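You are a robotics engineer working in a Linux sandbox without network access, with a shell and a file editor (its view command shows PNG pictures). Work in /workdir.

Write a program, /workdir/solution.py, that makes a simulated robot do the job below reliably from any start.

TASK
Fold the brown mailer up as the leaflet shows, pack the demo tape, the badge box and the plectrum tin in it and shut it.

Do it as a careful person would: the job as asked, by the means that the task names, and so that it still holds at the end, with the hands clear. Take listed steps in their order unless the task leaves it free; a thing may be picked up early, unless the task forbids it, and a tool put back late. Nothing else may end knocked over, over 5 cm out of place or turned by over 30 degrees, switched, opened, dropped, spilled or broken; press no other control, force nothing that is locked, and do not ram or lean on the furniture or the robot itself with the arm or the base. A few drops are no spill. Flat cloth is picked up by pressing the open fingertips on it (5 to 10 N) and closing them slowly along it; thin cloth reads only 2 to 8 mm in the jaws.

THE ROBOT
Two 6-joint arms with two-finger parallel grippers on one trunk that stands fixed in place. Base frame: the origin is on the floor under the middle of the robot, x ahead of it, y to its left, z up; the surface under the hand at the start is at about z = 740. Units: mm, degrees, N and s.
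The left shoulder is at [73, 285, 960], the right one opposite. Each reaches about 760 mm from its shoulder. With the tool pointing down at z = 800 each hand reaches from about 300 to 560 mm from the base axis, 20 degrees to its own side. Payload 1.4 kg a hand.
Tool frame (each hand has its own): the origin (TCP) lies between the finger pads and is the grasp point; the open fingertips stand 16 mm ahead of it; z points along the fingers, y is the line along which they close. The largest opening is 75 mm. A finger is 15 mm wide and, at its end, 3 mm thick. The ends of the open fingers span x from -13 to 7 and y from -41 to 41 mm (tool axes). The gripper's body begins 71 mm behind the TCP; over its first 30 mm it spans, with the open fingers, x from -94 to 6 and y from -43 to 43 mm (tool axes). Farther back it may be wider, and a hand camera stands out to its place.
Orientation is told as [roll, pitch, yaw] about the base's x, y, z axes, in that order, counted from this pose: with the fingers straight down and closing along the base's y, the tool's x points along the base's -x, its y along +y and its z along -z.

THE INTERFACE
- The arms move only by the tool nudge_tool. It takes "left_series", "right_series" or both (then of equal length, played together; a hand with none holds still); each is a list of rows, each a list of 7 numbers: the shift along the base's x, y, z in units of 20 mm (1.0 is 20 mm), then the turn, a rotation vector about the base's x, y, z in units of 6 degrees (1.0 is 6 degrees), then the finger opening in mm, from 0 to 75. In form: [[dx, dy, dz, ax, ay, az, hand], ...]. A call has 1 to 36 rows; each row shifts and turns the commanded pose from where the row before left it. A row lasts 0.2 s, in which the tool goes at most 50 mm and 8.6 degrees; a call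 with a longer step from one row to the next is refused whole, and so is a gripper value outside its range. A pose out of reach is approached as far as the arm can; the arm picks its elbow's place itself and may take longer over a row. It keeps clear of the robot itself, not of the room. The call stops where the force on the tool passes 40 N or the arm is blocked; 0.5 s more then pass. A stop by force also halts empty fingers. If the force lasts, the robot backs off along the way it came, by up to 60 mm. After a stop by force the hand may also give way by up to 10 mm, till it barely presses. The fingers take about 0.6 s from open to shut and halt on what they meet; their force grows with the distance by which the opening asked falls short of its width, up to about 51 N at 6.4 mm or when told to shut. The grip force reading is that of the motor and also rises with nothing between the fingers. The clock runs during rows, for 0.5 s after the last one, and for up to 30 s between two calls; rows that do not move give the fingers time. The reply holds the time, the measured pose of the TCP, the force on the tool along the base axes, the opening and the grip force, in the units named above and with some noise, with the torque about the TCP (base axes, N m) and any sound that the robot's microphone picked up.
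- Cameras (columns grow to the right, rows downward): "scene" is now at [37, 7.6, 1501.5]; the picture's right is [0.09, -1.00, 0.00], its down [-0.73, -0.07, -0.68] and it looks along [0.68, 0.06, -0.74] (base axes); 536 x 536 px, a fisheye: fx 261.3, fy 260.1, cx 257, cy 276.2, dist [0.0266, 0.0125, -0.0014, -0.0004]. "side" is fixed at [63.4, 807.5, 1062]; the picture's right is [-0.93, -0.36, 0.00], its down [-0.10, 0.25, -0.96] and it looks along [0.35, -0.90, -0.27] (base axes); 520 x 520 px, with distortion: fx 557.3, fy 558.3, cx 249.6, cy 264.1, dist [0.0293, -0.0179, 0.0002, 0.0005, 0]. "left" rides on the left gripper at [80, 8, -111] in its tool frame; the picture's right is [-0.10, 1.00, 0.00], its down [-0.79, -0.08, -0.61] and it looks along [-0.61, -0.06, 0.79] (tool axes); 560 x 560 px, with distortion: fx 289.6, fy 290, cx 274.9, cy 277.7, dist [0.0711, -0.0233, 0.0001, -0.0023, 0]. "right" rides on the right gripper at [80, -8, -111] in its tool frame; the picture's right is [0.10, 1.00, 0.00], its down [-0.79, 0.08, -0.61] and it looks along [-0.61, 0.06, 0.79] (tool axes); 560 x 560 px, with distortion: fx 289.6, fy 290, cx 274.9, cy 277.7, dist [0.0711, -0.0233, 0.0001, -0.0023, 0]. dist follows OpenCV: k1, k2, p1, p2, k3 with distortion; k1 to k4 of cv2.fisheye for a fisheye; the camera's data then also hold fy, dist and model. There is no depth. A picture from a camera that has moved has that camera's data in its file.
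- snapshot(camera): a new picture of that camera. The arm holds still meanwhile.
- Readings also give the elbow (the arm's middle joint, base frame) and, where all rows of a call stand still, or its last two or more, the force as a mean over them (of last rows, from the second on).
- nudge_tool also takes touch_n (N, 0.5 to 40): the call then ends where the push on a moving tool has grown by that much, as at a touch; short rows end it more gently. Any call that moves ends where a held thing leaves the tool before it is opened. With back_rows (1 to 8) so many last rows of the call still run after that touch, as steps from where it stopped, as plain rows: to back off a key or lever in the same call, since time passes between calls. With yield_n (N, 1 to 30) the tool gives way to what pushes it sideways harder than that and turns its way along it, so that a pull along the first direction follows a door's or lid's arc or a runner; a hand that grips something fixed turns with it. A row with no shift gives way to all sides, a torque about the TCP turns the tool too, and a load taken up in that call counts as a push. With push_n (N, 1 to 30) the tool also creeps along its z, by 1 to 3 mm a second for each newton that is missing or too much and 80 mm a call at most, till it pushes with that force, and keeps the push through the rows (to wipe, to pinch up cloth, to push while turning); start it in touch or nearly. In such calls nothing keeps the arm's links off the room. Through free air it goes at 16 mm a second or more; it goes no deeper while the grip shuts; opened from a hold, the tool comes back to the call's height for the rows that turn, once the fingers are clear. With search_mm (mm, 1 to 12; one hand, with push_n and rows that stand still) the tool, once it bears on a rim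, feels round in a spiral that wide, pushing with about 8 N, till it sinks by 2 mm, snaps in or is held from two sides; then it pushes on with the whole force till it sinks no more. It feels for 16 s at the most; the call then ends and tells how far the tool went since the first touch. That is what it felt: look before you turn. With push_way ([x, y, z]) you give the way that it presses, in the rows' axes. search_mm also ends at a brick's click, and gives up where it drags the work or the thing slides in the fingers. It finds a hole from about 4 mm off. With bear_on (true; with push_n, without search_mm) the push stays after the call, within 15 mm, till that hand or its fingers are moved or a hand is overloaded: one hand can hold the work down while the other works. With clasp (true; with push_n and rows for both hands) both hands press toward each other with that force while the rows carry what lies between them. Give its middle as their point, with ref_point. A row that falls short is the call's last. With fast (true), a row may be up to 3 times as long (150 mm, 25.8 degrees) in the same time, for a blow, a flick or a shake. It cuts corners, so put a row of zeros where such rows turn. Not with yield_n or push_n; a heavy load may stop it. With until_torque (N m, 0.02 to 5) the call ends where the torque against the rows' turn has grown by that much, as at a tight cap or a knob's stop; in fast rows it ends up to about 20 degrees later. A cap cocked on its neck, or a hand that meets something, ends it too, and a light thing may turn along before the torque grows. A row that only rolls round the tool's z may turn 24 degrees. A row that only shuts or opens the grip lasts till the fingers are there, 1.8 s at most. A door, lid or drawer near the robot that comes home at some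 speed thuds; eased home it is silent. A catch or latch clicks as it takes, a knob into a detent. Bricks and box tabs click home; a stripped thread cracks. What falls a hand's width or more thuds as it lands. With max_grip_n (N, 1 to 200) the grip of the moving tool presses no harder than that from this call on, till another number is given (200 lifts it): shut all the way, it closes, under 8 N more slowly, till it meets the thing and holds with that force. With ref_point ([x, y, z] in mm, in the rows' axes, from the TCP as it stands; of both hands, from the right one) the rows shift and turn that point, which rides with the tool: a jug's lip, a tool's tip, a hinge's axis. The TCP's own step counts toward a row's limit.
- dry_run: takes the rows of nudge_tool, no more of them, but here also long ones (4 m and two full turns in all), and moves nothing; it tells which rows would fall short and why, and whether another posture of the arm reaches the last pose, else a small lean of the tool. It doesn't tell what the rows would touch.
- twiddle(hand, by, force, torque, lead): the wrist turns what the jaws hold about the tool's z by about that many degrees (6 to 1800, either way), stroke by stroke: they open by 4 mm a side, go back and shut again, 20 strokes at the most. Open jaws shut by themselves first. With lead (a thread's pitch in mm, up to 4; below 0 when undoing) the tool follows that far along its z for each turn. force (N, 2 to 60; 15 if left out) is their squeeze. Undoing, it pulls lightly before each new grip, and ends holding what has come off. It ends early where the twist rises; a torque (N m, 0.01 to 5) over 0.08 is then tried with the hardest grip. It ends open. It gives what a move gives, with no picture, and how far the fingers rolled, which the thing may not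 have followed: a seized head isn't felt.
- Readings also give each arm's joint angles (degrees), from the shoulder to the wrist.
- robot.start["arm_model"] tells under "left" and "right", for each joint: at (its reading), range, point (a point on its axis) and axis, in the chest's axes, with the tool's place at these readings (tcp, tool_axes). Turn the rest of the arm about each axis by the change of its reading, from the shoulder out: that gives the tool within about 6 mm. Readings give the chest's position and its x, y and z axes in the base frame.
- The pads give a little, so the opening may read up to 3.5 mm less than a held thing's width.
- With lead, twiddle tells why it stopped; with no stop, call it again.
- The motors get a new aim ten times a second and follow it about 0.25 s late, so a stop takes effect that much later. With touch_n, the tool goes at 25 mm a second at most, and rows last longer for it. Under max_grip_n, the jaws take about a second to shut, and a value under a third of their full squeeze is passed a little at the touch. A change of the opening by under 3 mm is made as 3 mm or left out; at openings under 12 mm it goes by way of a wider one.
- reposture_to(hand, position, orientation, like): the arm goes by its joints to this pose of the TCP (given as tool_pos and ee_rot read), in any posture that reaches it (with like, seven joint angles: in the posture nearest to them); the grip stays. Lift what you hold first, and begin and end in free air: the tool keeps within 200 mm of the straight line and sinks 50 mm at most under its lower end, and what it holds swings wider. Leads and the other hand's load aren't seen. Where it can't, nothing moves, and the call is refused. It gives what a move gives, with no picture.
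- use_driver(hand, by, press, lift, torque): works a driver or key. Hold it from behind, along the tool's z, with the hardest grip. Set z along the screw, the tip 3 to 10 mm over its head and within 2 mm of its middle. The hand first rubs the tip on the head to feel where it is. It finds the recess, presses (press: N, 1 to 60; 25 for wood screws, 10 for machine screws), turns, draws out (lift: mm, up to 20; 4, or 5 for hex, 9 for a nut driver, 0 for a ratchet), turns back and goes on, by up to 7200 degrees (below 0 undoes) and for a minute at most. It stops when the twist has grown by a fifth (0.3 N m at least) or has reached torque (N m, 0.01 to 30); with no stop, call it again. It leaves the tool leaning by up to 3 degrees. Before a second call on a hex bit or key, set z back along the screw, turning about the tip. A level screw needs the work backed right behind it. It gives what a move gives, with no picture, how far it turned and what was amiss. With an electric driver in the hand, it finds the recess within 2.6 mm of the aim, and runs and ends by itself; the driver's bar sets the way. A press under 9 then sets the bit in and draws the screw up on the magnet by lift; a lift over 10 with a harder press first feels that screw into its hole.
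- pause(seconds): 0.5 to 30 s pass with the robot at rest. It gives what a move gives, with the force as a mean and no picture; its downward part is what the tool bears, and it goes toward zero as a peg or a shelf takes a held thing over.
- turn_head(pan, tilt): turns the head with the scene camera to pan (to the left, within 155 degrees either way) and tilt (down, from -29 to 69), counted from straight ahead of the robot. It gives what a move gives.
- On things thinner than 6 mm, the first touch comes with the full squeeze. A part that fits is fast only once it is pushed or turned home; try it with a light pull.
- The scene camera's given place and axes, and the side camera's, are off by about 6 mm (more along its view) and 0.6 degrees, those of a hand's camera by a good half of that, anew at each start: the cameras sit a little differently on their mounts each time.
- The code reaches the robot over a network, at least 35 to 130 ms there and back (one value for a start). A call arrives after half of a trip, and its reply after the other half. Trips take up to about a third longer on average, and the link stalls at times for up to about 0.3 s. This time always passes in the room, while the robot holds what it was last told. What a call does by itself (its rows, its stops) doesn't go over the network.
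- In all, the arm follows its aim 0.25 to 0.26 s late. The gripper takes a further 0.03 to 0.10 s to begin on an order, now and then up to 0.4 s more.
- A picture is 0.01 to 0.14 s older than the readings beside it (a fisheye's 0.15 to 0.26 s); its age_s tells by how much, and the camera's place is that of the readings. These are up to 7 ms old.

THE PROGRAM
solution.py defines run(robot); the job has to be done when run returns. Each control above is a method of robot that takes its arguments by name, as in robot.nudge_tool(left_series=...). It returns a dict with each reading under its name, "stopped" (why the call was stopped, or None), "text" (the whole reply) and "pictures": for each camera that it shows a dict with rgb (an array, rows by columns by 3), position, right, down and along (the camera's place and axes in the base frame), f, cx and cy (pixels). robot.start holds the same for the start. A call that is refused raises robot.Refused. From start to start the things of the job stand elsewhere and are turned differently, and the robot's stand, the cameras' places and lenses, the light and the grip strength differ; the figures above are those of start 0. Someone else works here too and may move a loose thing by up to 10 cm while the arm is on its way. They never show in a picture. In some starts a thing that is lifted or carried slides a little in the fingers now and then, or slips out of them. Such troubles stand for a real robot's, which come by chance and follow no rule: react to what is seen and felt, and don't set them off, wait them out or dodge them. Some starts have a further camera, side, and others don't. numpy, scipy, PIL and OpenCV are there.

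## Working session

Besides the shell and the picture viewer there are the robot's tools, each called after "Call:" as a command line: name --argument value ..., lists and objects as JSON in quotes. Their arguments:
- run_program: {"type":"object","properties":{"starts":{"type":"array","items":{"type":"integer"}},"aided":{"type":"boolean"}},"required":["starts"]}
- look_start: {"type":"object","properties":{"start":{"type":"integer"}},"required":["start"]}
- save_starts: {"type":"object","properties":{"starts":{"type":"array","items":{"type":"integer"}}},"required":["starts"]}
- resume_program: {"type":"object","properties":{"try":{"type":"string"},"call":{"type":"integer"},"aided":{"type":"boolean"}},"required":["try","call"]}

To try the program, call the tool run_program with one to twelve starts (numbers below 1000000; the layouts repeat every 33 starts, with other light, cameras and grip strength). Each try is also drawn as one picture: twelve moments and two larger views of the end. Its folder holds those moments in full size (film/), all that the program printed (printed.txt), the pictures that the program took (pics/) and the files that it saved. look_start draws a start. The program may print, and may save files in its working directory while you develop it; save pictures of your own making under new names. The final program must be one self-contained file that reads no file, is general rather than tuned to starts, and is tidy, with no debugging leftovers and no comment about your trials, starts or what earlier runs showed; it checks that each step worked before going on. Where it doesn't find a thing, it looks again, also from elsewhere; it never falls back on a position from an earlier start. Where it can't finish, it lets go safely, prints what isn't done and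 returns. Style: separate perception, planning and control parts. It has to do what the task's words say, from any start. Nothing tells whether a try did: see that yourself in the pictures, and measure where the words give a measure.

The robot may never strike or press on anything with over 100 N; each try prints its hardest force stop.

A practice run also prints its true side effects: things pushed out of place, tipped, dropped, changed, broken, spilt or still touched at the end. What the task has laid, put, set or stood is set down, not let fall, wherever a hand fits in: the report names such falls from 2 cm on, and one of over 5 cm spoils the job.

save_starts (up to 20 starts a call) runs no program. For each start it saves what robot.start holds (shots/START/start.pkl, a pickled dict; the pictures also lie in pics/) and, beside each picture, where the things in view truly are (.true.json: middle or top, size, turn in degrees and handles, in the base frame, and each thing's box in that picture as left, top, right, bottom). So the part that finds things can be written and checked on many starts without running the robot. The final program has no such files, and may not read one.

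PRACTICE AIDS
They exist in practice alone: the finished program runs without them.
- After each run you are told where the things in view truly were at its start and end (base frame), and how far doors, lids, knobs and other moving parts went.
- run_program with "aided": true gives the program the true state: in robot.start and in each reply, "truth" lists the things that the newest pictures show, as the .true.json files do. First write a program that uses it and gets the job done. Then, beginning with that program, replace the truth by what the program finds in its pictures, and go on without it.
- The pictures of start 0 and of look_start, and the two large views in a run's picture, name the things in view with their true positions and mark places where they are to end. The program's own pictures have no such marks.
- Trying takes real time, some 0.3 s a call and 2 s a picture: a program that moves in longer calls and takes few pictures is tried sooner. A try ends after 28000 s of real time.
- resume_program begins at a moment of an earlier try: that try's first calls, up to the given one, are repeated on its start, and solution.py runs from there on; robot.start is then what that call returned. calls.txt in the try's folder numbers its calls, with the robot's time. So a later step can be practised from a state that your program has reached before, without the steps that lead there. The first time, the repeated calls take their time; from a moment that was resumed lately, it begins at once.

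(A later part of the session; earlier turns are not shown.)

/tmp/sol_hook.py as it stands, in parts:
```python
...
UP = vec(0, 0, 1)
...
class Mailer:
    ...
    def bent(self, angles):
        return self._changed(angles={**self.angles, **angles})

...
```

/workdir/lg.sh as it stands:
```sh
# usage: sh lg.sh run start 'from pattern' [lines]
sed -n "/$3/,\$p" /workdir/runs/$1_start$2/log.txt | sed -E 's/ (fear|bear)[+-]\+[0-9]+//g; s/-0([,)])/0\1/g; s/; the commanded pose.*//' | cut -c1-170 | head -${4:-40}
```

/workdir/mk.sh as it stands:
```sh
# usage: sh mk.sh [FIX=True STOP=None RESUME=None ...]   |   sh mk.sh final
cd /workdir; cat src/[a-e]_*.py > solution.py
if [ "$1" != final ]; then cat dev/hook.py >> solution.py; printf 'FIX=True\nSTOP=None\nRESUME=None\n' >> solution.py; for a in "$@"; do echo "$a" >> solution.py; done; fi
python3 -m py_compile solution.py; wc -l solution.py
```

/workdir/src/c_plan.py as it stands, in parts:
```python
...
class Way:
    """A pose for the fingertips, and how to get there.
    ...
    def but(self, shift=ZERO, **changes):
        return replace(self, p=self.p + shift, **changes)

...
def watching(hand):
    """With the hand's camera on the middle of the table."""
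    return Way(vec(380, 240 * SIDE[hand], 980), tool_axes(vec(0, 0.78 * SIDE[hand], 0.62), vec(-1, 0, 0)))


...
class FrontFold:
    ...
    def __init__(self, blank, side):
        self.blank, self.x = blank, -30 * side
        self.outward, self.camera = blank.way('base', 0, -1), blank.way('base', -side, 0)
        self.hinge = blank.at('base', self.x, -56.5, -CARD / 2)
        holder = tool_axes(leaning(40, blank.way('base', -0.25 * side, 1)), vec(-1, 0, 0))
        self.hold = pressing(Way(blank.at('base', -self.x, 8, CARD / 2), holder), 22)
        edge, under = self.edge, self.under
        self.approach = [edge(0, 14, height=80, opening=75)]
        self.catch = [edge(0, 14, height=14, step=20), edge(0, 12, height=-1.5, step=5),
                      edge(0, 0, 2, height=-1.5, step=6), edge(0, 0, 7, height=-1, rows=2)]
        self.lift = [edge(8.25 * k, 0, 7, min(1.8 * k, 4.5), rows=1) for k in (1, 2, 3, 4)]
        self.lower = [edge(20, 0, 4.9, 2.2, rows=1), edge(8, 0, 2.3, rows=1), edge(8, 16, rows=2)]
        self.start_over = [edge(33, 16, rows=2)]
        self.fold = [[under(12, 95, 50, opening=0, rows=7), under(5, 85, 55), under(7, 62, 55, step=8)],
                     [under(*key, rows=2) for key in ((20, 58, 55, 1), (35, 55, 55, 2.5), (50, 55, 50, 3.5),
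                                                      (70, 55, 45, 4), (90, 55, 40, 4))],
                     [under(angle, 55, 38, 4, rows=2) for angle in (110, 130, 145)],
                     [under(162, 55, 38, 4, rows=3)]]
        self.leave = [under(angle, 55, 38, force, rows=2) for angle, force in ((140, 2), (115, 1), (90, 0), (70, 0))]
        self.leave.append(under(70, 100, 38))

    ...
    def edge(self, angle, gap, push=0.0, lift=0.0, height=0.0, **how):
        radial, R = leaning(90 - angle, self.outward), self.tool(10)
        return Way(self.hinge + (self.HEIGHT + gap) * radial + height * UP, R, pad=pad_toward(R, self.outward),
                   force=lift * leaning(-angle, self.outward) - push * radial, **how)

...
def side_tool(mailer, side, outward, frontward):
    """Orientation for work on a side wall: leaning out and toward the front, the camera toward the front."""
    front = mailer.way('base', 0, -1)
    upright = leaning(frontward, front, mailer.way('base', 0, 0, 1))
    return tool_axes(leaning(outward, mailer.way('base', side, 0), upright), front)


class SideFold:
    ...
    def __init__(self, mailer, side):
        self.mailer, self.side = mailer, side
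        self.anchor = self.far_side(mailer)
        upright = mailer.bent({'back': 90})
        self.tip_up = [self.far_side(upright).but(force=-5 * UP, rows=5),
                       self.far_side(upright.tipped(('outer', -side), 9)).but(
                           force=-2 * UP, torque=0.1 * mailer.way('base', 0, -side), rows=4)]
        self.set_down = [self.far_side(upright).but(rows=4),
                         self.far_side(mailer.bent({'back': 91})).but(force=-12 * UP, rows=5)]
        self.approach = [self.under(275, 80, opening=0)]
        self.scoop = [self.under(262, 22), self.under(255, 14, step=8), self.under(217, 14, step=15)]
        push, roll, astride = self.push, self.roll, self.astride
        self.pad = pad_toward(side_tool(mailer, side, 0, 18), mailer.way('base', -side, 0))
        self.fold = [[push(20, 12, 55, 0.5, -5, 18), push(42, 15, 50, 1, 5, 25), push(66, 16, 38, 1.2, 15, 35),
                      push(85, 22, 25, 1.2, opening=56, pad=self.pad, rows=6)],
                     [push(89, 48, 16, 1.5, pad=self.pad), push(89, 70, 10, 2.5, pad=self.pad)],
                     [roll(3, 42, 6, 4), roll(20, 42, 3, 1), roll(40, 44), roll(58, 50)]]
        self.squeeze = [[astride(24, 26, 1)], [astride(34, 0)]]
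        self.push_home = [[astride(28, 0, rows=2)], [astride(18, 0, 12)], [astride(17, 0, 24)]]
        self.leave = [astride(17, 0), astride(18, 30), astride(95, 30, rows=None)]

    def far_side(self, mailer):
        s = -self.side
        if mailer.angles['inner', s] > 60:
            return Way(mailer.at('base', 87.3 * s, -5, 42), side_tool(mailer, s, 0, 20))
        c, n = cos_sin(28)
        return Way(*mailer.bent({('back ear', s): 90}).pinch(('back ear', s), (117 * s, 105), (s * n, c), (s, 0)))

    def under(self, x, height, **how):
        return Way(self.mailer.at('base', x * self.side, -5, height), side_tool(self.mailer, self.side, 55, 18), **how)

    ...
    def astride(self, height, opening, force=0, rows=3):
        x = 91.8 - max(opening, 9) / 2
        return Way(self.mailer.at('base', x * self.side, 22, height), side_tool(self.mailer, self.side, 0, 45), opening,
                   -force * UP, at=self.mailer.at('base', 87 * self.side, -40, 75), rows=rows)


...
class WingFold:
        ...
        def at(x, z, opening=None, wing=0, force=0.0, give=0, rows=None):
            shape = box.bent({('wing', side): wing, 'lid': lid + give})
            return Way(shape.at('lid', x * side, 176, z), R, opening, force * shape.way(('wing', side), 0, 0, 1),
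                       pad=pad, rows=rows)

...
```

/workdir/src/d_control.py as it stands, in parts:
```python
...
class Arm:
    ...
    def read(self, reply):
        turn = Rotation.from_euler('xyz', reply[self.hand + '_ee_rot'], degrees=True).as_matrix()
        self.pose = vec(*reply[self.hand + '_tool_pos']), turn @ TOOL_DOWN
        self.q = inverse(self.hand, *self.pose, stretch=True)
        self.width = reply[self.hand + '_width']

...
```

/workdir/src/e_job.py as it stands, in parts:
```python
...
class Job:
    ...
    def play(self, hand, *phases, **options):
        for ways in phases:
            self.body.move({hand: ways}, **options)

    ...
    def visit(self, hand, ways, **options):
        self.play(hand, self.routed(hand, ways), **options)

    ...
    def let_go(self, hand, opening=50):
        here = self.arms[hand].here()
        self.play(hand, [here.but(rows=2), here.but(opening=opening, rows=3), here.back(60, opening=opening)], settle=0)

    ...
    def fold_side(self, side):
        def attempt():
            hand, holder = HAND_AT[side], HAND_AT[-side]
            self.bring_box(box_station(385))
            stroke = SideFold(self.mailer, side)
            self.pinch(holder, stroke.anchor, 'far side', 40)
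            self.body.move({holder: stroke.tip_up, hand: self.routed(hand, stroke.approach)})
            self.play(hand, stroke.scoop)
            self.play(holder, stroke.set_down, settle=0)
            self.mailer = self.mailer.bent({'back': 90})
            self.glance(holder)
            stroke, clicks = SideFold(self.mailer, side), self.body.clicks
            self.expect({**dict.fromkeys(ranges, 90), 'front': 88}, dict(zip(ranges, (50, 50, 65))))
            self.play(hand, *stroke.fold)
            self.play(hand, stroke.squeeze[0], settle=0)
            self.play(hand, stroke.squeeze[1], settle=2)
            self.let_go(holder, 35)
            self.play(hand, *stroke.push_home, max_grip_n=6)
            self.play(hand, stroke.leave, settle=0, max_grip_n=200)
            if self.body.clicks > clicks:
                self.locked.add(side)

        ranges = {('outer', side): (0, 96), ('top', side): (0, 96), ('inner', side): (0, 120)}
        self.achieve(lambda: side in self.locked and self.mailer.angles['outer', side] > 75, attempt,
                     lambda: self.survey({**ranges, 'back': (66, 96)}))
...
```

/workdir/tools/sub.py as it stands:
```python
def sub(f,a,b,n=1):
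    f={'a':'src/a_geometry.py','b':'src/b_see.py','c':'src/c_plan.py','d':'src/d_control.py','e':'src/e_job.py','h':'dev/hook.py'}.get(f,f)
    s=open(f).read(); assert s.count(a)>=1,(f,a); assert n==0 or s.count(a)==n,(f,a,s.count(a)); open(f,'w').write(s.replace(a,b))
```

```bash
cd /workdir; sh lg.sh 073 1 'fold the front' 200 | sed '/^174/,$d' | sed -E 's/ r\([-0-9,]*\) w/ w/g' ; echo; sh lg.sh 073 4 'fold the front' 200 | sed '/^119/,$d' | sed -E 's/ r\([-0-9,]*\) w/ w/g'
```

```text
== 114 fold the front wall sim 191 real 267
115 approach l(95,253,-3) F(0,0,5) e(-1,3,-1) w0.0 r(-6,-140,-1) F(-1,1,6) e(-6,3,0) w0.0  
116 shove l(83,246,-3) F(2,2,3) e(8,10,-2) w0.0 r(-4,-133,-1) F(1,-3,2) e(-4,-16,0) w0.0  
117 shove l(84,232,-3) F(-6,6,6) e(-32,31,-1) w0.0 r(-39,-130,-2) F(3,-2,2) e(2,-8,-1) w0.0 @=376,-94,11 
118 shove l(130,214,85) F(1,0,-1) e(1,2,-3) w0.0 r(-42,-140,88) F(0,1,-1) e(0,-2,-1) w0.0 @=376,-96,10 
119 pose_both l(62,333,234) F(2,0,0) e(4,2,-4) w0.0 r(-27,-142,235) F(-1,0,-1) e(-1,0,-4) w0.0  
122 SURVEY 626/669=0.94 0.1s d (-1,0,0)  
123 approach l(92,253,-2) F(-1,0,6) e(-1,1,-1) w0.0 r(-6,-142,-3) F(-2,-1,4) e(-5,1,-1) w0.0  
124 shove l(83,241,-2) F(2,1,2) e(11,7,-1) w0.0 r(-5,-129,-3) F(-2,-2,2) e(-4,-11,-1) w0.0 @=376,-94,10 
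125 shove l(82,236,-3) F(-6,5,5) e(-29,29,-2) w0.0 r(-16,-130,-2) F(3,-2,2) e(8,-4,-1) w0.0 @=367,-94,7 
126 shove l(128,218,88) F(0,1,-1) e(0,3,-1) w0.0 r(-26,-146,88) F(0,0,0) e(-1,-3,-1) w0.0 @=366,-94,7 
127 pose_both l(54,332,234) F(2,1,0) e(4,2,-4) w0.0 r(-10,-147,237) F(-1,1,-2) e(-1,-1,-2) w0.0  
130 SURVEY 619/667=0.93 0.1s d (-1,1,0)  
131 approach l(92,253,-2) F(1,0,5) e(-1,1,-1) w0.0 r(-5,-143,-2) F(-1,0,6) e(-5,-1,-1) w0.0  
132 shove l(86,244,-2) F(4,2,2) e(13,8,-1) w0.0 r(-4,-128,-3) F(0,-2,1) e(-4,-11,-1) w0.0 @=366,-93,7 
133 shove l(88,234,-2) F(-3,3,5) e(-24,29,-1) w0.0 r(-14,-130,-2) F(2,-2,2) e(8,-2,-1) w0.0 @=365,-92,7 
134 shove l(129,215,86) F(1,0,0) e(1,2,-3) w0.0 r(-26,-146,87) F(0,0,-1) e(-1,-1,-1) w0.0  
135 pose_both l(55,330,235) F(1,0,0) e(5,2,-3) w0.0 r(-8,-148,236) F(-1,1,0) e(0,0,-3) w0.0  
138 SURVEY 616/664=0.93 0.1s d (-1,1,0)  
139 approach l(92,252,-2) F(-1,1,5) e(-2,0,-1) w0.0 r(-5,-141,-3) F(1,-1,6) e(-5,0,-1) w0.0  
140 shove l(83,240,-2) F(4,0,2) e(10,6,-1) w0.0 r(-6,-129,-2) F(-2,-1,2) e(-5,-10,-1) w0.0 @=365,-89,7 
141 shove l(84,236,-3) F(-5,6,5) e(-28,30,-1) w0.0 r(-10,-130,-2) F(2,-1,2) e(8,0,-1) w0.0 @=363,-91,6 
142 shove l(126,218,87) F(-2,1,-1) e(-1,4,-2) w0.0 r(-22,-148,88) F(-1,0,-1) e(-2,-1,0) w0.0  
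143 pose_both l(50,329,236) F(2,1,1) e(4,2,-2) w0.0 r(-3,-150,237) F(-1,0,0) e(1,-1,-2) w0.0  
146 SURVEY 609/663=0.92 0.1s d (-2,1,0)  
147 approach l(91,252,-2) F(0,2,6) e(-2,1,-1) w0.0 r(-5,-142,-2) F(0,-1,6) e(-3,1,-1) w0.0  
148 shove l(81,240,-2) F(2,0,1) e(8,2,-1) w0.0 r(-4,-128,-2) F(-1,-3,3) e(-3,-12,-1) w0.0 @=362,-92,6 
149 shove l(82,237,-3) F(-4,4,4) e(-28,27,-2) w0.0 r(-6,-129,-2) F(2,-1,2) e(6,-1,-1) w0.0 @=360,-93,5 
150 shove l(125,221,86) F(1,-1,0) e(0,3,-3) w0.0 r(-16,-146,86) F(0,0,-1) e(-1,0,-2) w0.0  
151 pose_both l(48,332,235) F(1,0,-1) e(4,2,-4) w0.0 r(3,-148,238) F(-1,0,0) e(0,0,-1) w0.0  
154 SURVEY 609/662=0.92 0.1s d (-1,0,0)  
155 approach l(90,254,-2) F(-2,1,5) e(-3,3,-1) w0.0 r(-5,-143,-3) F(0,0,7) e(-4,0,-1) w0.0  
156 shove l(83,245,-2) F(3,1,2) e(11,9,-1) w0.0 r(-5,-131,-2) F(-2,-4,4) e(-4,-15,-1) w0.0  
157 shove l(85,238,-3) F(-4,4,6) e(-26,28,-1) w0.0 r(-8,-132,-2) F(2,-1,2) e(4,-3,-1) w0.0  
158 shove l(123,225,88) F(0,0,-1) e(1,2,-1) w0.0 r(-13,-145,87) F(0,-1,-1) e(-1,-1,-2) w0.0 @=360,-95,4 
159 pose_both l(43,334,234) F(1,0,0) e(4,1,-5) w0.0 r(5,-147,237) F(0,1,-2) e(0,-1,-2) w0.0  
162 SURVEY 614/664=0.92 0.1s d (-1,1,1)  
163 attempt l(25,14,-4) F(-2,4,25) e(-4,5,-5) w0.0  
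166 GLANCE 346/401=0.86 0.1s d (0,1,1)  
167 approach r(-30,-105,83) F(2,-1,0) e(-1,1,-3) w74.9  
168 catch r(-30,-126,-2) F(-3,-6,1) e(-1,2,0) w75.0  
169 lift r(-29,-88,40) F(1,0,-1) e(0,29,1) w74.9 front=8 
170 start_over r(-26,-130,47) F(0,1,-1) e(3,1,-1) w74.9  
171 catch r(-29,-124,-2) F(-3,-6,2) e(0,4,1) w75.0  
172 lift r(-29,-107,36) F(1,-5,-2) e(0,9,-2) w75.0 front=41 
173 start_over r(-30,-142,9) F(1,0,0) e(-1,2,-2) w74.9 front=17 

== 99 fold the front wall sim 163 real 236
100 approach l(5,-140,-1) F(2,1,6) e(4,3,1) w0.0 r(-157,79,-1) F(-1,1,6) e(1,4,0) w0.0  
101 shove l(3,-130,0) F(1,-1,2) e(3,-12,1) w0.0 r(-150,72,-2) F(-2,4,4) e(-10,16,0) w0.0 @=447,-73,111 
102 shove l(4,-125,-2) F(-2,-1,2) e(-5,1,0) w0.0 r(-144,42,5) F(2,3,5) e(-1,3,6) w0.0 @=366,95,179 
103 shove l(8,-144,89) F(1,0,-1) e(1,-1,0) w0.0 r(-155,53,87) F(-1,-2,-1) e(0,1,-2) w0.0 @=365,94,180 
104 pose_both l(-10,-146,238) F(1,0,0) e(0,-2,0) w0.0 r(-15,337,237) F(0,0,1) e(-5,1,-2) w0.0  
107 SURVEY 613/662=0.93 0.1s d (-2,0,0)  
108 attempt r(-23,15,-3) F(2,3,23) e(5,7,-5) w0.0  
111 GLANCE 352/405=0.87 0.1s d (-1,-1,0)  
112 approach l(32,-105,87) F(-1,0,0) e(0,0,1) w75.1  
113 catch l(31,-126,-1) F(2,-6,-1) e(-1,3,1) w75.1  
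114 lift l(21,-82,43) F(-1,-1,0) e(-11,35,5) w75.1  
115 start_over l(34,-129,46) F(-1,0,0) e(2,1,-1) w75.1  
116 catch l(30,-126,-1) F(1,-7,0) e(-1,3,1) w75.1  
117 lift l(24,-82,45) F(1,-1,0) e(-8,34,6) w75.1 front=3 
118 start_over l(32,-129,48) F(-1,1,0) e(0,1,1) w75.1  
```

```bash
cd /workdir; grep -h "== .* roll the left" runs/073_start[014]/log.txt; python3 - <<'E'
exec(open('tools/sub.py').read())
sub('e',"""            self.let_go(holder, 35)
""","")
sub('e',"""            self.play(hand, *stroke.push_home, max_grip_n=6)
            self.play(hand, stroke.leave, settle=0, max_grip_n=200)
""","""            self.play(hand, stroke.slacken, max_grip_n=6)
            self.play(holder, *stroke.right_front)
            self.play(hand, *stroke.push_home)
            self.play(hand, stroke.leave, settle=0, max_grip_n=200)
""")
sub('e',"""                self.locked.add(side)
""","""                self.locked.add(side)
            self.visit(hand, [watching(hand)], settle=0)
            self.let_go(holder, 35)
""")
sub('c',"""        self.push_home = [[astride(28, 0, rows=2)], [astride(18, 0, 12)], [astride(17, 0, 24)]]
""","""        self.slacken = [astride(28, 0, rows=2)]
        self.right_front = [] if mailer.angles['inner', -side] > 60 else self.on_front_ear()
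        self.push_home = [[astride(18, 0, 12)], [astride(17, 0, 24)]]
""")
sub('c',"""    def under(self, x, height, **how):
        return Way(self.mailer.at('base', x * self.side, -5, height)""","""    def on_front_ear(self):
        \"\"\"The holding hand changes to the front ear and presses it down, which stands the front wall upright.\"\"\"
        before, after = (self.on_ear(self.mailer.bent({'front': angle}), 'front') for angle in
                         (self.mailer.angles['front'], 92))
        back = self.far_side(self.mailer)
        return [[back.but(rows=2), back.but(opening=30, rows=2), before.but(step=15)], [before.but(opening=0, rows=3)],
                [after.but(force=-12 * UP, rows=5)]]

    def on_ear(self, mailer, wall):
        s = -self.side
        point = mailer.bent({(wall + ' ear', s): 90}).at((wall + ' ear', s), 120 * s, -105)
        return Way(point, side_tool(mailer, s, 0, 28))

    def under(self, x, height, **how):
        return Way(self.mailer.at('base', x * self.side, -5, height)""")
E
sh mk.sh FINE=True "STOP='roll the right wall'" "RESUME=('073_start1',267)" "Job.achieve.__defaults__=(1,)"
```

```text
== 200 roll the left wall sim 386 real 656
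== 267 roll the left wall sim 509 real 750
== 216 roll the left wall sim 422 real 674
2295 solution.py
```

Call:
resume_program --try "073_start1" --call 266 --aided true

```text
start 1: the program ran to its end; ended at 580 s after 36 calls; force stops 0; side effects: none; picture: runs/075_start1/film.png
truly, at the start (base frame, mm): brown mailer middle [424.0, 29.0, 741.0], turned 52.0 degrees; demo tape middle [439.0, 297.0, 775.0], turned -47.0 degrees; brown mailer inside top [421.0, 31.0, 743.0], turned 52.0 degrees; badge box middle [295.0, -312.0, 749.0], turned 138.0 degrees; plectrum tin middle [546.0, -347.0, 748.0], turned 52.0 degrees; brown mailer left inner wall middle [296.0, -134.0, 741.0], turned to 0.0 degrees (shut 90.0, open 0.0); brown mailer left wall top middle [320.0, -103.0, 741.0], turned to 0.0 degrees (shut 90.0, open 0.0); brown mailer left front ear middle [426.0, -117.0, 741.0], turned to -0.0 degrees (shut 90.0, open 0.0); brown mailer left outer wall middle [345.0, -72.0, 741.0], turned to -0.0 degrees (shut 90.0, open 0.0); brown mailer left back ear middle [282.0, -3.0, 741.0], turned to 0.0 degrees (shut 90.0, open 0.0); brown mailer right lid wing middle [346.0, 226.0, 741.0], turned to 0.0 degrees (shut 90.0, open 0.0); brown mailer front wall middle [497.0, -29.0, 741.0], turned to 0.0 degrees (shut 90.0, open 0.0); brown mailer tuck flap middle [211.0, 197.0, 741.0], turned to -0.0 degrees (shut 90.0, open 0.0); brown mailer left lid wing middle [214.0, 59.0, 741.0], turned to 0.0 degrees (shut 90.0, open 0.0); brown mailer back wall middle [351.0, 86.0, 741.0], turned to -0.0 degrees (shut 90.0, open 0.0); brown mailer lid middle [279.0, 143.0, 741.0], turned to -0.0 degrees (shut 90.0, open 0.0)
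truly, at the end (base frame, mm): brown mailer middle [379.0, -2.0, 741.0], turned -91.0 degrees; demo tape middle [451.0, 467.0, 775.0], turned -65.0 degrees; brown mailer inside top [383.0, -2.0, 743.0], turned -91.0 degrees; badge box middle [330.0, -471.0, 749.0], turned -180.0 degrees; plectrum tin middle [527.0, -472.0, 748.0], turned 0.0 degrees; brown mailer right inner wall middle [377.0, -209.0, 742.0], turned to 0.5 degrees (shut 90.0, open 0.0); brown mailer right lid wing middle [489.0, -110.0, 846.0], turned to -1.3 degrees (shut 90.0, open 0.0); brown mailer left lid wing middle [490.0, 103.0, 846.0], turned to -1.3 degrees (shut 90.0, open 0.0); brown mailer left wall top middle [380.0, 85.0, 816.0], turned to 71.2 degrees (shut 90.0, open 0.0); brown mailer right wall top middle [378.0, -170.0, 742.0], turned to -0.3 degrees (shut 90.0, open 0.0)
truly, parts that move: brown mailer left inner wall turns from 90 (shut) to 0 (open) degrees: 0 at the start, 0 to 118 on the way, 107.9 at the end; brown mailer left wall top turns from 90 (shut) to 0 (open) degrees: 0 at the start, -0.4 to 76.1 on the way, 71.2 at the end; brown mailer left front ear turns from 90 (shut) to 0 (open) degrees: -0 at the start, -9.7 to 151.5 on the way, 89.5 at the end; brown mailer left outer wall turns from 90 (shut) to 0 (open) degrees: -0 at the start, -3.5 to 90.4 on the way, 89.8 at the end; brown mailer left back ear turns from 90 (shut) to 0 (open) degrees: 0 at the start, -25.3 to 151.7 on the way, 89.5 at the end; brown mailer right lid wing turns from 90 (shut) to 0 (open) degrees: 0 at the start, -1.7 to 1.2 on the way, -1.3 at the end; brown mailer front wall turns from 90 (shut) to 0 (open) degrees: 0 at the start, 0 to 139.3 on the way, 83.9 at the end; brown mailer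 tuck flap turns from 90 (shut) to 0 (open) degrees: -0 at the start, -0 to 0.1 on the way, 0.1 at the end
```

```bash
cd /workdir; sh lg.sh 075 1 'set_down' 40
```

```text
281 set_down r(87,23,46) F(0,1,9) e(2,-4,-2) r(-1,0,0) w2.0 front=80.8 back=91.3 bear+=90 outer+=1 outer-=10 top-=7 inner-=6 @=378,-2,-90 
283 GLANCE 210/269=0.78 0.1s d (-1,1,0) outer--10 top--7 inner--6  
284 fold l(-82,6,130) F(-1,1,0) e(2,-5,7) r(-1,-1,0) w56.3 bear+=86 fear-=90 bear-=90 outer-=90 top-=8 inner-=7 @=383,1,-93 
285 fold l(-47,9,100) F(-3,-1,2) e(-2,-4,3) r(-1,0,0) w56.3 bear+=87 top-=53 inner-=14 
286 fold l(-59,13,44) F(0,1,4) e(-3,1,10) r(1,0,1) w33.9 front=81.2 back=91.2 bear+=86 fear-=91 bear-=93 top-=62 inner-=84 @=383,0,-93 
287 squeeze l(-80,11,32) F(-1,1,2) e(-2,0,8) r(0,0,1) w24.6 outer+=0 bear-=90 top-=61 inner-=102 
288 squeeze l(-88,12,32) F(2,2,-5) e(0,-8,-2) r(-2,0,0) w8.3 fear+=87 bear+=89 outer+=1 fear-=90 top-=62 inner-=118 @=379,-2,-90 T1 
289 slacken l(-88,12,31) F(0,-1,1) e(0,-8,3) r(-1,0,0) w8.8 back=91.1 @=378,-2,-90 
290 right_front r(87,-34,53) F(0,2,0) e(0,-1,0) r(0,0,0) w29.9 front=81.4 back=90.9 bear+=87 outer+=0 
291 right_front r(87,-34,52) F(1,0,0) e(0,-1,0) r(0,0,0) w2.1 fear+=90 
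292 right_front r(86,-35,49) F(0,-2,16) e(0,-10,2) r(-2,0,1) w2.1 front=83.4 fear+=92 @=379,-2,-90 
293 push_home l(-89,12,23) F(0,-1,14) e(0,-8,5) r(-1,0,0) w9.1 back=90.4 top-=65 inner-=115 
294 push_home l(-90,10,19) F(1,-4,26) e(-2,-9,2) r(-1,1,0) w9.4 front=83.5 top-=76 inner-=104 
295 leave l(-78,15,99) F(-1,-1,-1) e(0,-3,4) r(-1,0,0) w29.6 front=83.7 top-=71 inner-=108 @=379,-2,-91 
296 attempt l(-242,-7,240) F(0,1,0) e(-1,1,1) r(0,1,0) w29.6 front=83.9 back=82.4 
297 let_go r(88,-51,101) F(2,0,-1) e(1,0,0) r(0,0,0) w35.0 fear+=88 
301 SURVEY 790/878=0.90 0.4s d (-1,0,1) back-0 outer-+1 top-+20 inner--18  
GIVING UP roll the left wall it did not work in 1 attempts
302 pose_both l(-399,-67,362) F(-1,0,0) e(2,-6,3) r(-1,-1,1) w29.6 r(397,-49,362) F(0,0,1) e(-2,-2,4) r(0,0,0) w35.0  
END front=83.9 back=82.4 lid=-46 fear+=88 bear+=87 wing+=-1 fear-=90 bear-=90 outer-=90 top-=71 inner-=108 wing-=-1 @=379,-2,-91 dem=451,467,775,-65 bad=330,-471,749,-180
```

```bash
cd /workdir; grep -h "== .* fold the front" runs/073_start[014]/log.txt; python3 - <<'E'
exec(open('tools/sub.py').read())
s=open('src/c_plan.py').read()
a=s.index("    def on_front_ear(self)"); b=s.index("    def under(self, x, height, **how):\n        return Way(self.mailer.at('base', x * self.side, -5")
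open('src/c_plan.py','w').write(s[:a]+s[b:])
sub('c',"""        self.slacken = [astride(28, 0, rows=2)]
        self.right_front = [] if mailer.angles['inner', -side] > 60 else self.on_front_ear()
        self.push_home = [[astride(18, 0, 12)], [astride(17, 0, 24)]]
""","""        self.push_home = [[astride(28, 0, rows=2)], [astride(18, 0, 12)], [astride(17, 0, 24)]]
""")
sub('e',"""            self.play(hand, stroke.slacken, max_grip_n=6)
            self.play(holder, *stroke.right_front)
            self.play(hand, *stroke.push_home)
""","""            self.play(hand, *stroke.push_home, max_grip_n=6)
""")
sub('c',"""                     [under(162, 55, 38, 4, rows=3)]]
        self.leave = [under(angle, 55, 38, force, rows=2) for angle, force in ((140, 2), (115, 1), (90, 0), (70, 0))]""",
"""                     [under(152, 55, 38, 12, rows=3)], [under(156, 55, 38, 18, rows=3)], [under(160, 55, 38, 24, rows=3)]]
        self.leave = [under(angle, 55, 38, force, rows=2) for angle, force in ((140, 4), (115, 1), (90, 0), (70, 0))]""")
sub('c',"""        self.catch = [edge(0, 14, height=14, step=20), edge(0, 12, height=-1.5, step=5),
                      edge(0, 0, 2, height=-1.5, step=6), edge(0, 0, 7, height=-1, rows=2)]
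""","""        self.catch = [edge(0, 14, height=14, step=20), edge(0, 12, height=-1.5, step=5),
                      edge(0, 0, 3, -1.5, height=-1.5, step=6), edge(0, 0, 7, -2, height=-1, rows=2)]
""")
sub('c',"""        self.fold = [[under(12, 95, 50, opening=0, rows=7), under(5, 85, 55), under(7, 62, 55, step=8)],""",
"""        self.fold = [[edge(27, 22), under(24, 100, 50, opening=0, rows=6), under(5, 88, 55, step=15),
                      under(7, 62, 55, step=8)],""")
E
sh mk.sh FINE=True "STOP='fold the back wall'" "RESUME=('073_start0',89)"
```

```text
== 89 fold the front wall sim 140 real 206
== 114 fold the front wall sim 191 real 267
== 99 fold the front wall sim 163 real 236
2278 solution.py
```

Call:
resume_program --try "073_start0" --call 88 --aided true

```text
start 0: the program ran to its end; ended at 201 s after 31 calls; force stops 0; side effects: none; picture: runs/076_start0/film.png
truly, at the start (base frame, mm): brown mailer middle [351.0, -104.0, 741.0], turned -109.0 degrees; demo tape middle [315.0, 322.0, 775.0], turned -53.0 degrees; brown mailer inside top [354.0, -105.0, 743.0], turned -109.0 degrees; badge box middle [414.0, -403.0, 749.0], turned -108.0 degrees; plectrum tin middle [431.0, -503.0, 748.0], turned -37.0 degrees; brown mailer left front ear middle [300.0, 32.0, 741.0], turned to -0.0 degrees (shut 90.0, open 0.0); brown mailer front wall middle [263.0, -74.0, 741.0], turned to 0.0 degrees (shut 90.0, open 0.0); brown mailer left outer wall middle [392.0, 17.0, 741.0], turned to -0.0 degrees (shut 90.0, open 0.0); brown mailer left wall top middle [405.0, 54.0, 741.0], turned to 0.0 degrees (shut 90.0, open 0.0); brown mailer right inner wall middle [284.0, -299.0, 741.0], turned to 0.0 degrees (shut 90.0,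 open 0.0); brown mailer right wall top middle [296.0, -262.0, 741.0], turned to 0.0 degrees (shut 90.0, open 0.0); brown mailer left inner wall middle [417.0, 92.0, 741.0], turned to 0.0 degrees (shut 90.0, open 0.0); brown mailer right outer wall middle [309.0, -224.0, 741.0], turned to -0.0 degrees (shut 90.0, open 0.0); brown mailer right front ear middle [227.0, -181.0, 741.0], turned to -0.0 degrees (shut 90.0, open 0.0); brown mailer right back ear middle [401.0, -240.0, 741.0], turned to 0.0 degrees (shut 90.0, open 0.0); brown mailer left back ear middle [474.0, -27.0, 741.0], turned to 0.0 degrees (shut 90.0, open 0.0)
truly, at the end (base frame, mm): brown mailer middle [367.0, 105.0, 741.0], turned -175.0 degrees; demo tape middle [330.0, 467.0, 775.0], turned -45.0 degrees; brown mailer inside top [367.0, 101.0, 743.0], turned -175.0 degrees; badge box middle [332.0, -466.0, 749.0], turned 0.0 degrees; plectrum tin middle [431.0, -503.0, 748.0], turned -37.0 degrees; brown mailer right front ear middle [255.0, 167.0, 778.0], turned to -41.9 degrees (shut 90.0, open 0.0); brown mailer front wall middle [362.0, 159.0, 778.0], turned to 93.8 degrees (shut 90.0, open 0.0); brown mailer left front ear middle [466.0, 185.0, 778.0], turned to -41.9 degrees (shut 90.0, open 0.0); brown mailer tuck flap middle [391.0, -166.0, 742.0], turned to 0.1 degrees (shut 90.0, open 0.0)
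truly, parts that move: brown mailer left front ear turns from 90 (shut) to 0 (open) degrees: -0 at the start, -77.3 to -0 on the way, -41.9 at the end; brown mailer front wall turns from 90 (shut) to 0 (open) degrees: 0 at the start, 0 to 161.1 on the way, 93.8 at the end; brown mailer left outer wall turns from 90 (shut) to 0 (open) degrees: -0 at the start, -0 to -0 on the way, 0 at the end; brown mailer left wall top turns from 90 (shut) to 0 (open) degrees: 0 at the start, 0 to 0.1 on the way, 0.1 at the end; brown mailer right inner wall turns from 90 (shut) to 0 (open) degrees: 0 at the start, 0 to 0 on the way, 0 at the end; brown mailer right wall top turns from 90 (shut) to 0 (open) degrees: 0 at the start, 0 to 0 on the way, -0 at the end; brown mailer left inner wall turns from 90 (shut) to 0 (open) degrees: 0 at the start, 0 to 0 on the way, 0 at the end; brown mailer right outer wall turns from 90 (shut) to 0 (open) degrees: -0 at the start, -0 to -0 on the way, 0 at the end
```

```bash
cd /workdir; sh lg.sh 076 0 'attempt' 40
```

```text
98 attempt r(-25,14,-7) F(1,1,23) e(7,5,-9) r(2,-1,0) w0.0  
101 GLANCE 330/409=0.81 0.1s d (0,-1,0)  
102 approach l(30,-107,85) F(-2,0,-1) e(0,-1,0) r(0,0,0) w75.0  
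103 catch l(32,-128,-1) F(2,-7,2) e(2,1,1) r(0,0,0) w75.0  
104 lift l(31,-109,40) F(1,-2,-1) e(2,8,2) r(1,0,0) w75.0 front=9.6 
105 start_over l(32,-140,11) F(-2,1,0) e(3,4,0) r(1,0,0) w75.0 front=7.7 
106 fold l(29,-120,1) F(-1,-3,-1) e(0,-2,-2) r(-1,0,0) w0.0 front=11.8 
107 fold l(28,-59,54) F(0,-3,-2) e(-1,0,-1) r(0,0,0) w0.0 front=89.9 
108 fold l(30,-17,37) F(1,-5,6) e(1,-4,2) r(0,0,0) w0.0 front=138.2 fear+=-6 fear-=-6 
109 fold l(31,-12,30) F(1,-7,11) e(1,-4,1) r(0,-1,0) w0.0 front=145.9 fear+=-24 fear-=-24 
110 fold l(31,-9,24) F(-1,-6,14) e(2,-2,-2) r(0,-1,0) w0.0 front=152.6 fear+=-47 fear-=-47 
111 fold l(32,-6,16) F(0,-6,19) e(2,-1,-6) r(-1,0,0) w0.0 front=161.0 fear+=-76 fear-=-76 
113 leave l(29,-92,93) F(-1,0,-1) e(0,1,1) r(0,0,0) w0.0 front=93.8 fear+=-42 fear-=-42 
114 lift_off r(-33,11,105) F(-1,0,-1) e(-2,2,-3) r(0,0,0) w0.0  
118 SURVEY 607/710=0.85 0.2s d (1,-1,0) front+1  
== 118 fold the back wall sim 197 real 279
END front=93.8 fear+=-42 fear-=-42 @=367,105,-175 dem=330,467,775,-45 bad=332,-466,749,0 ple=431,-503,748,-37 sim 201 real 284
```

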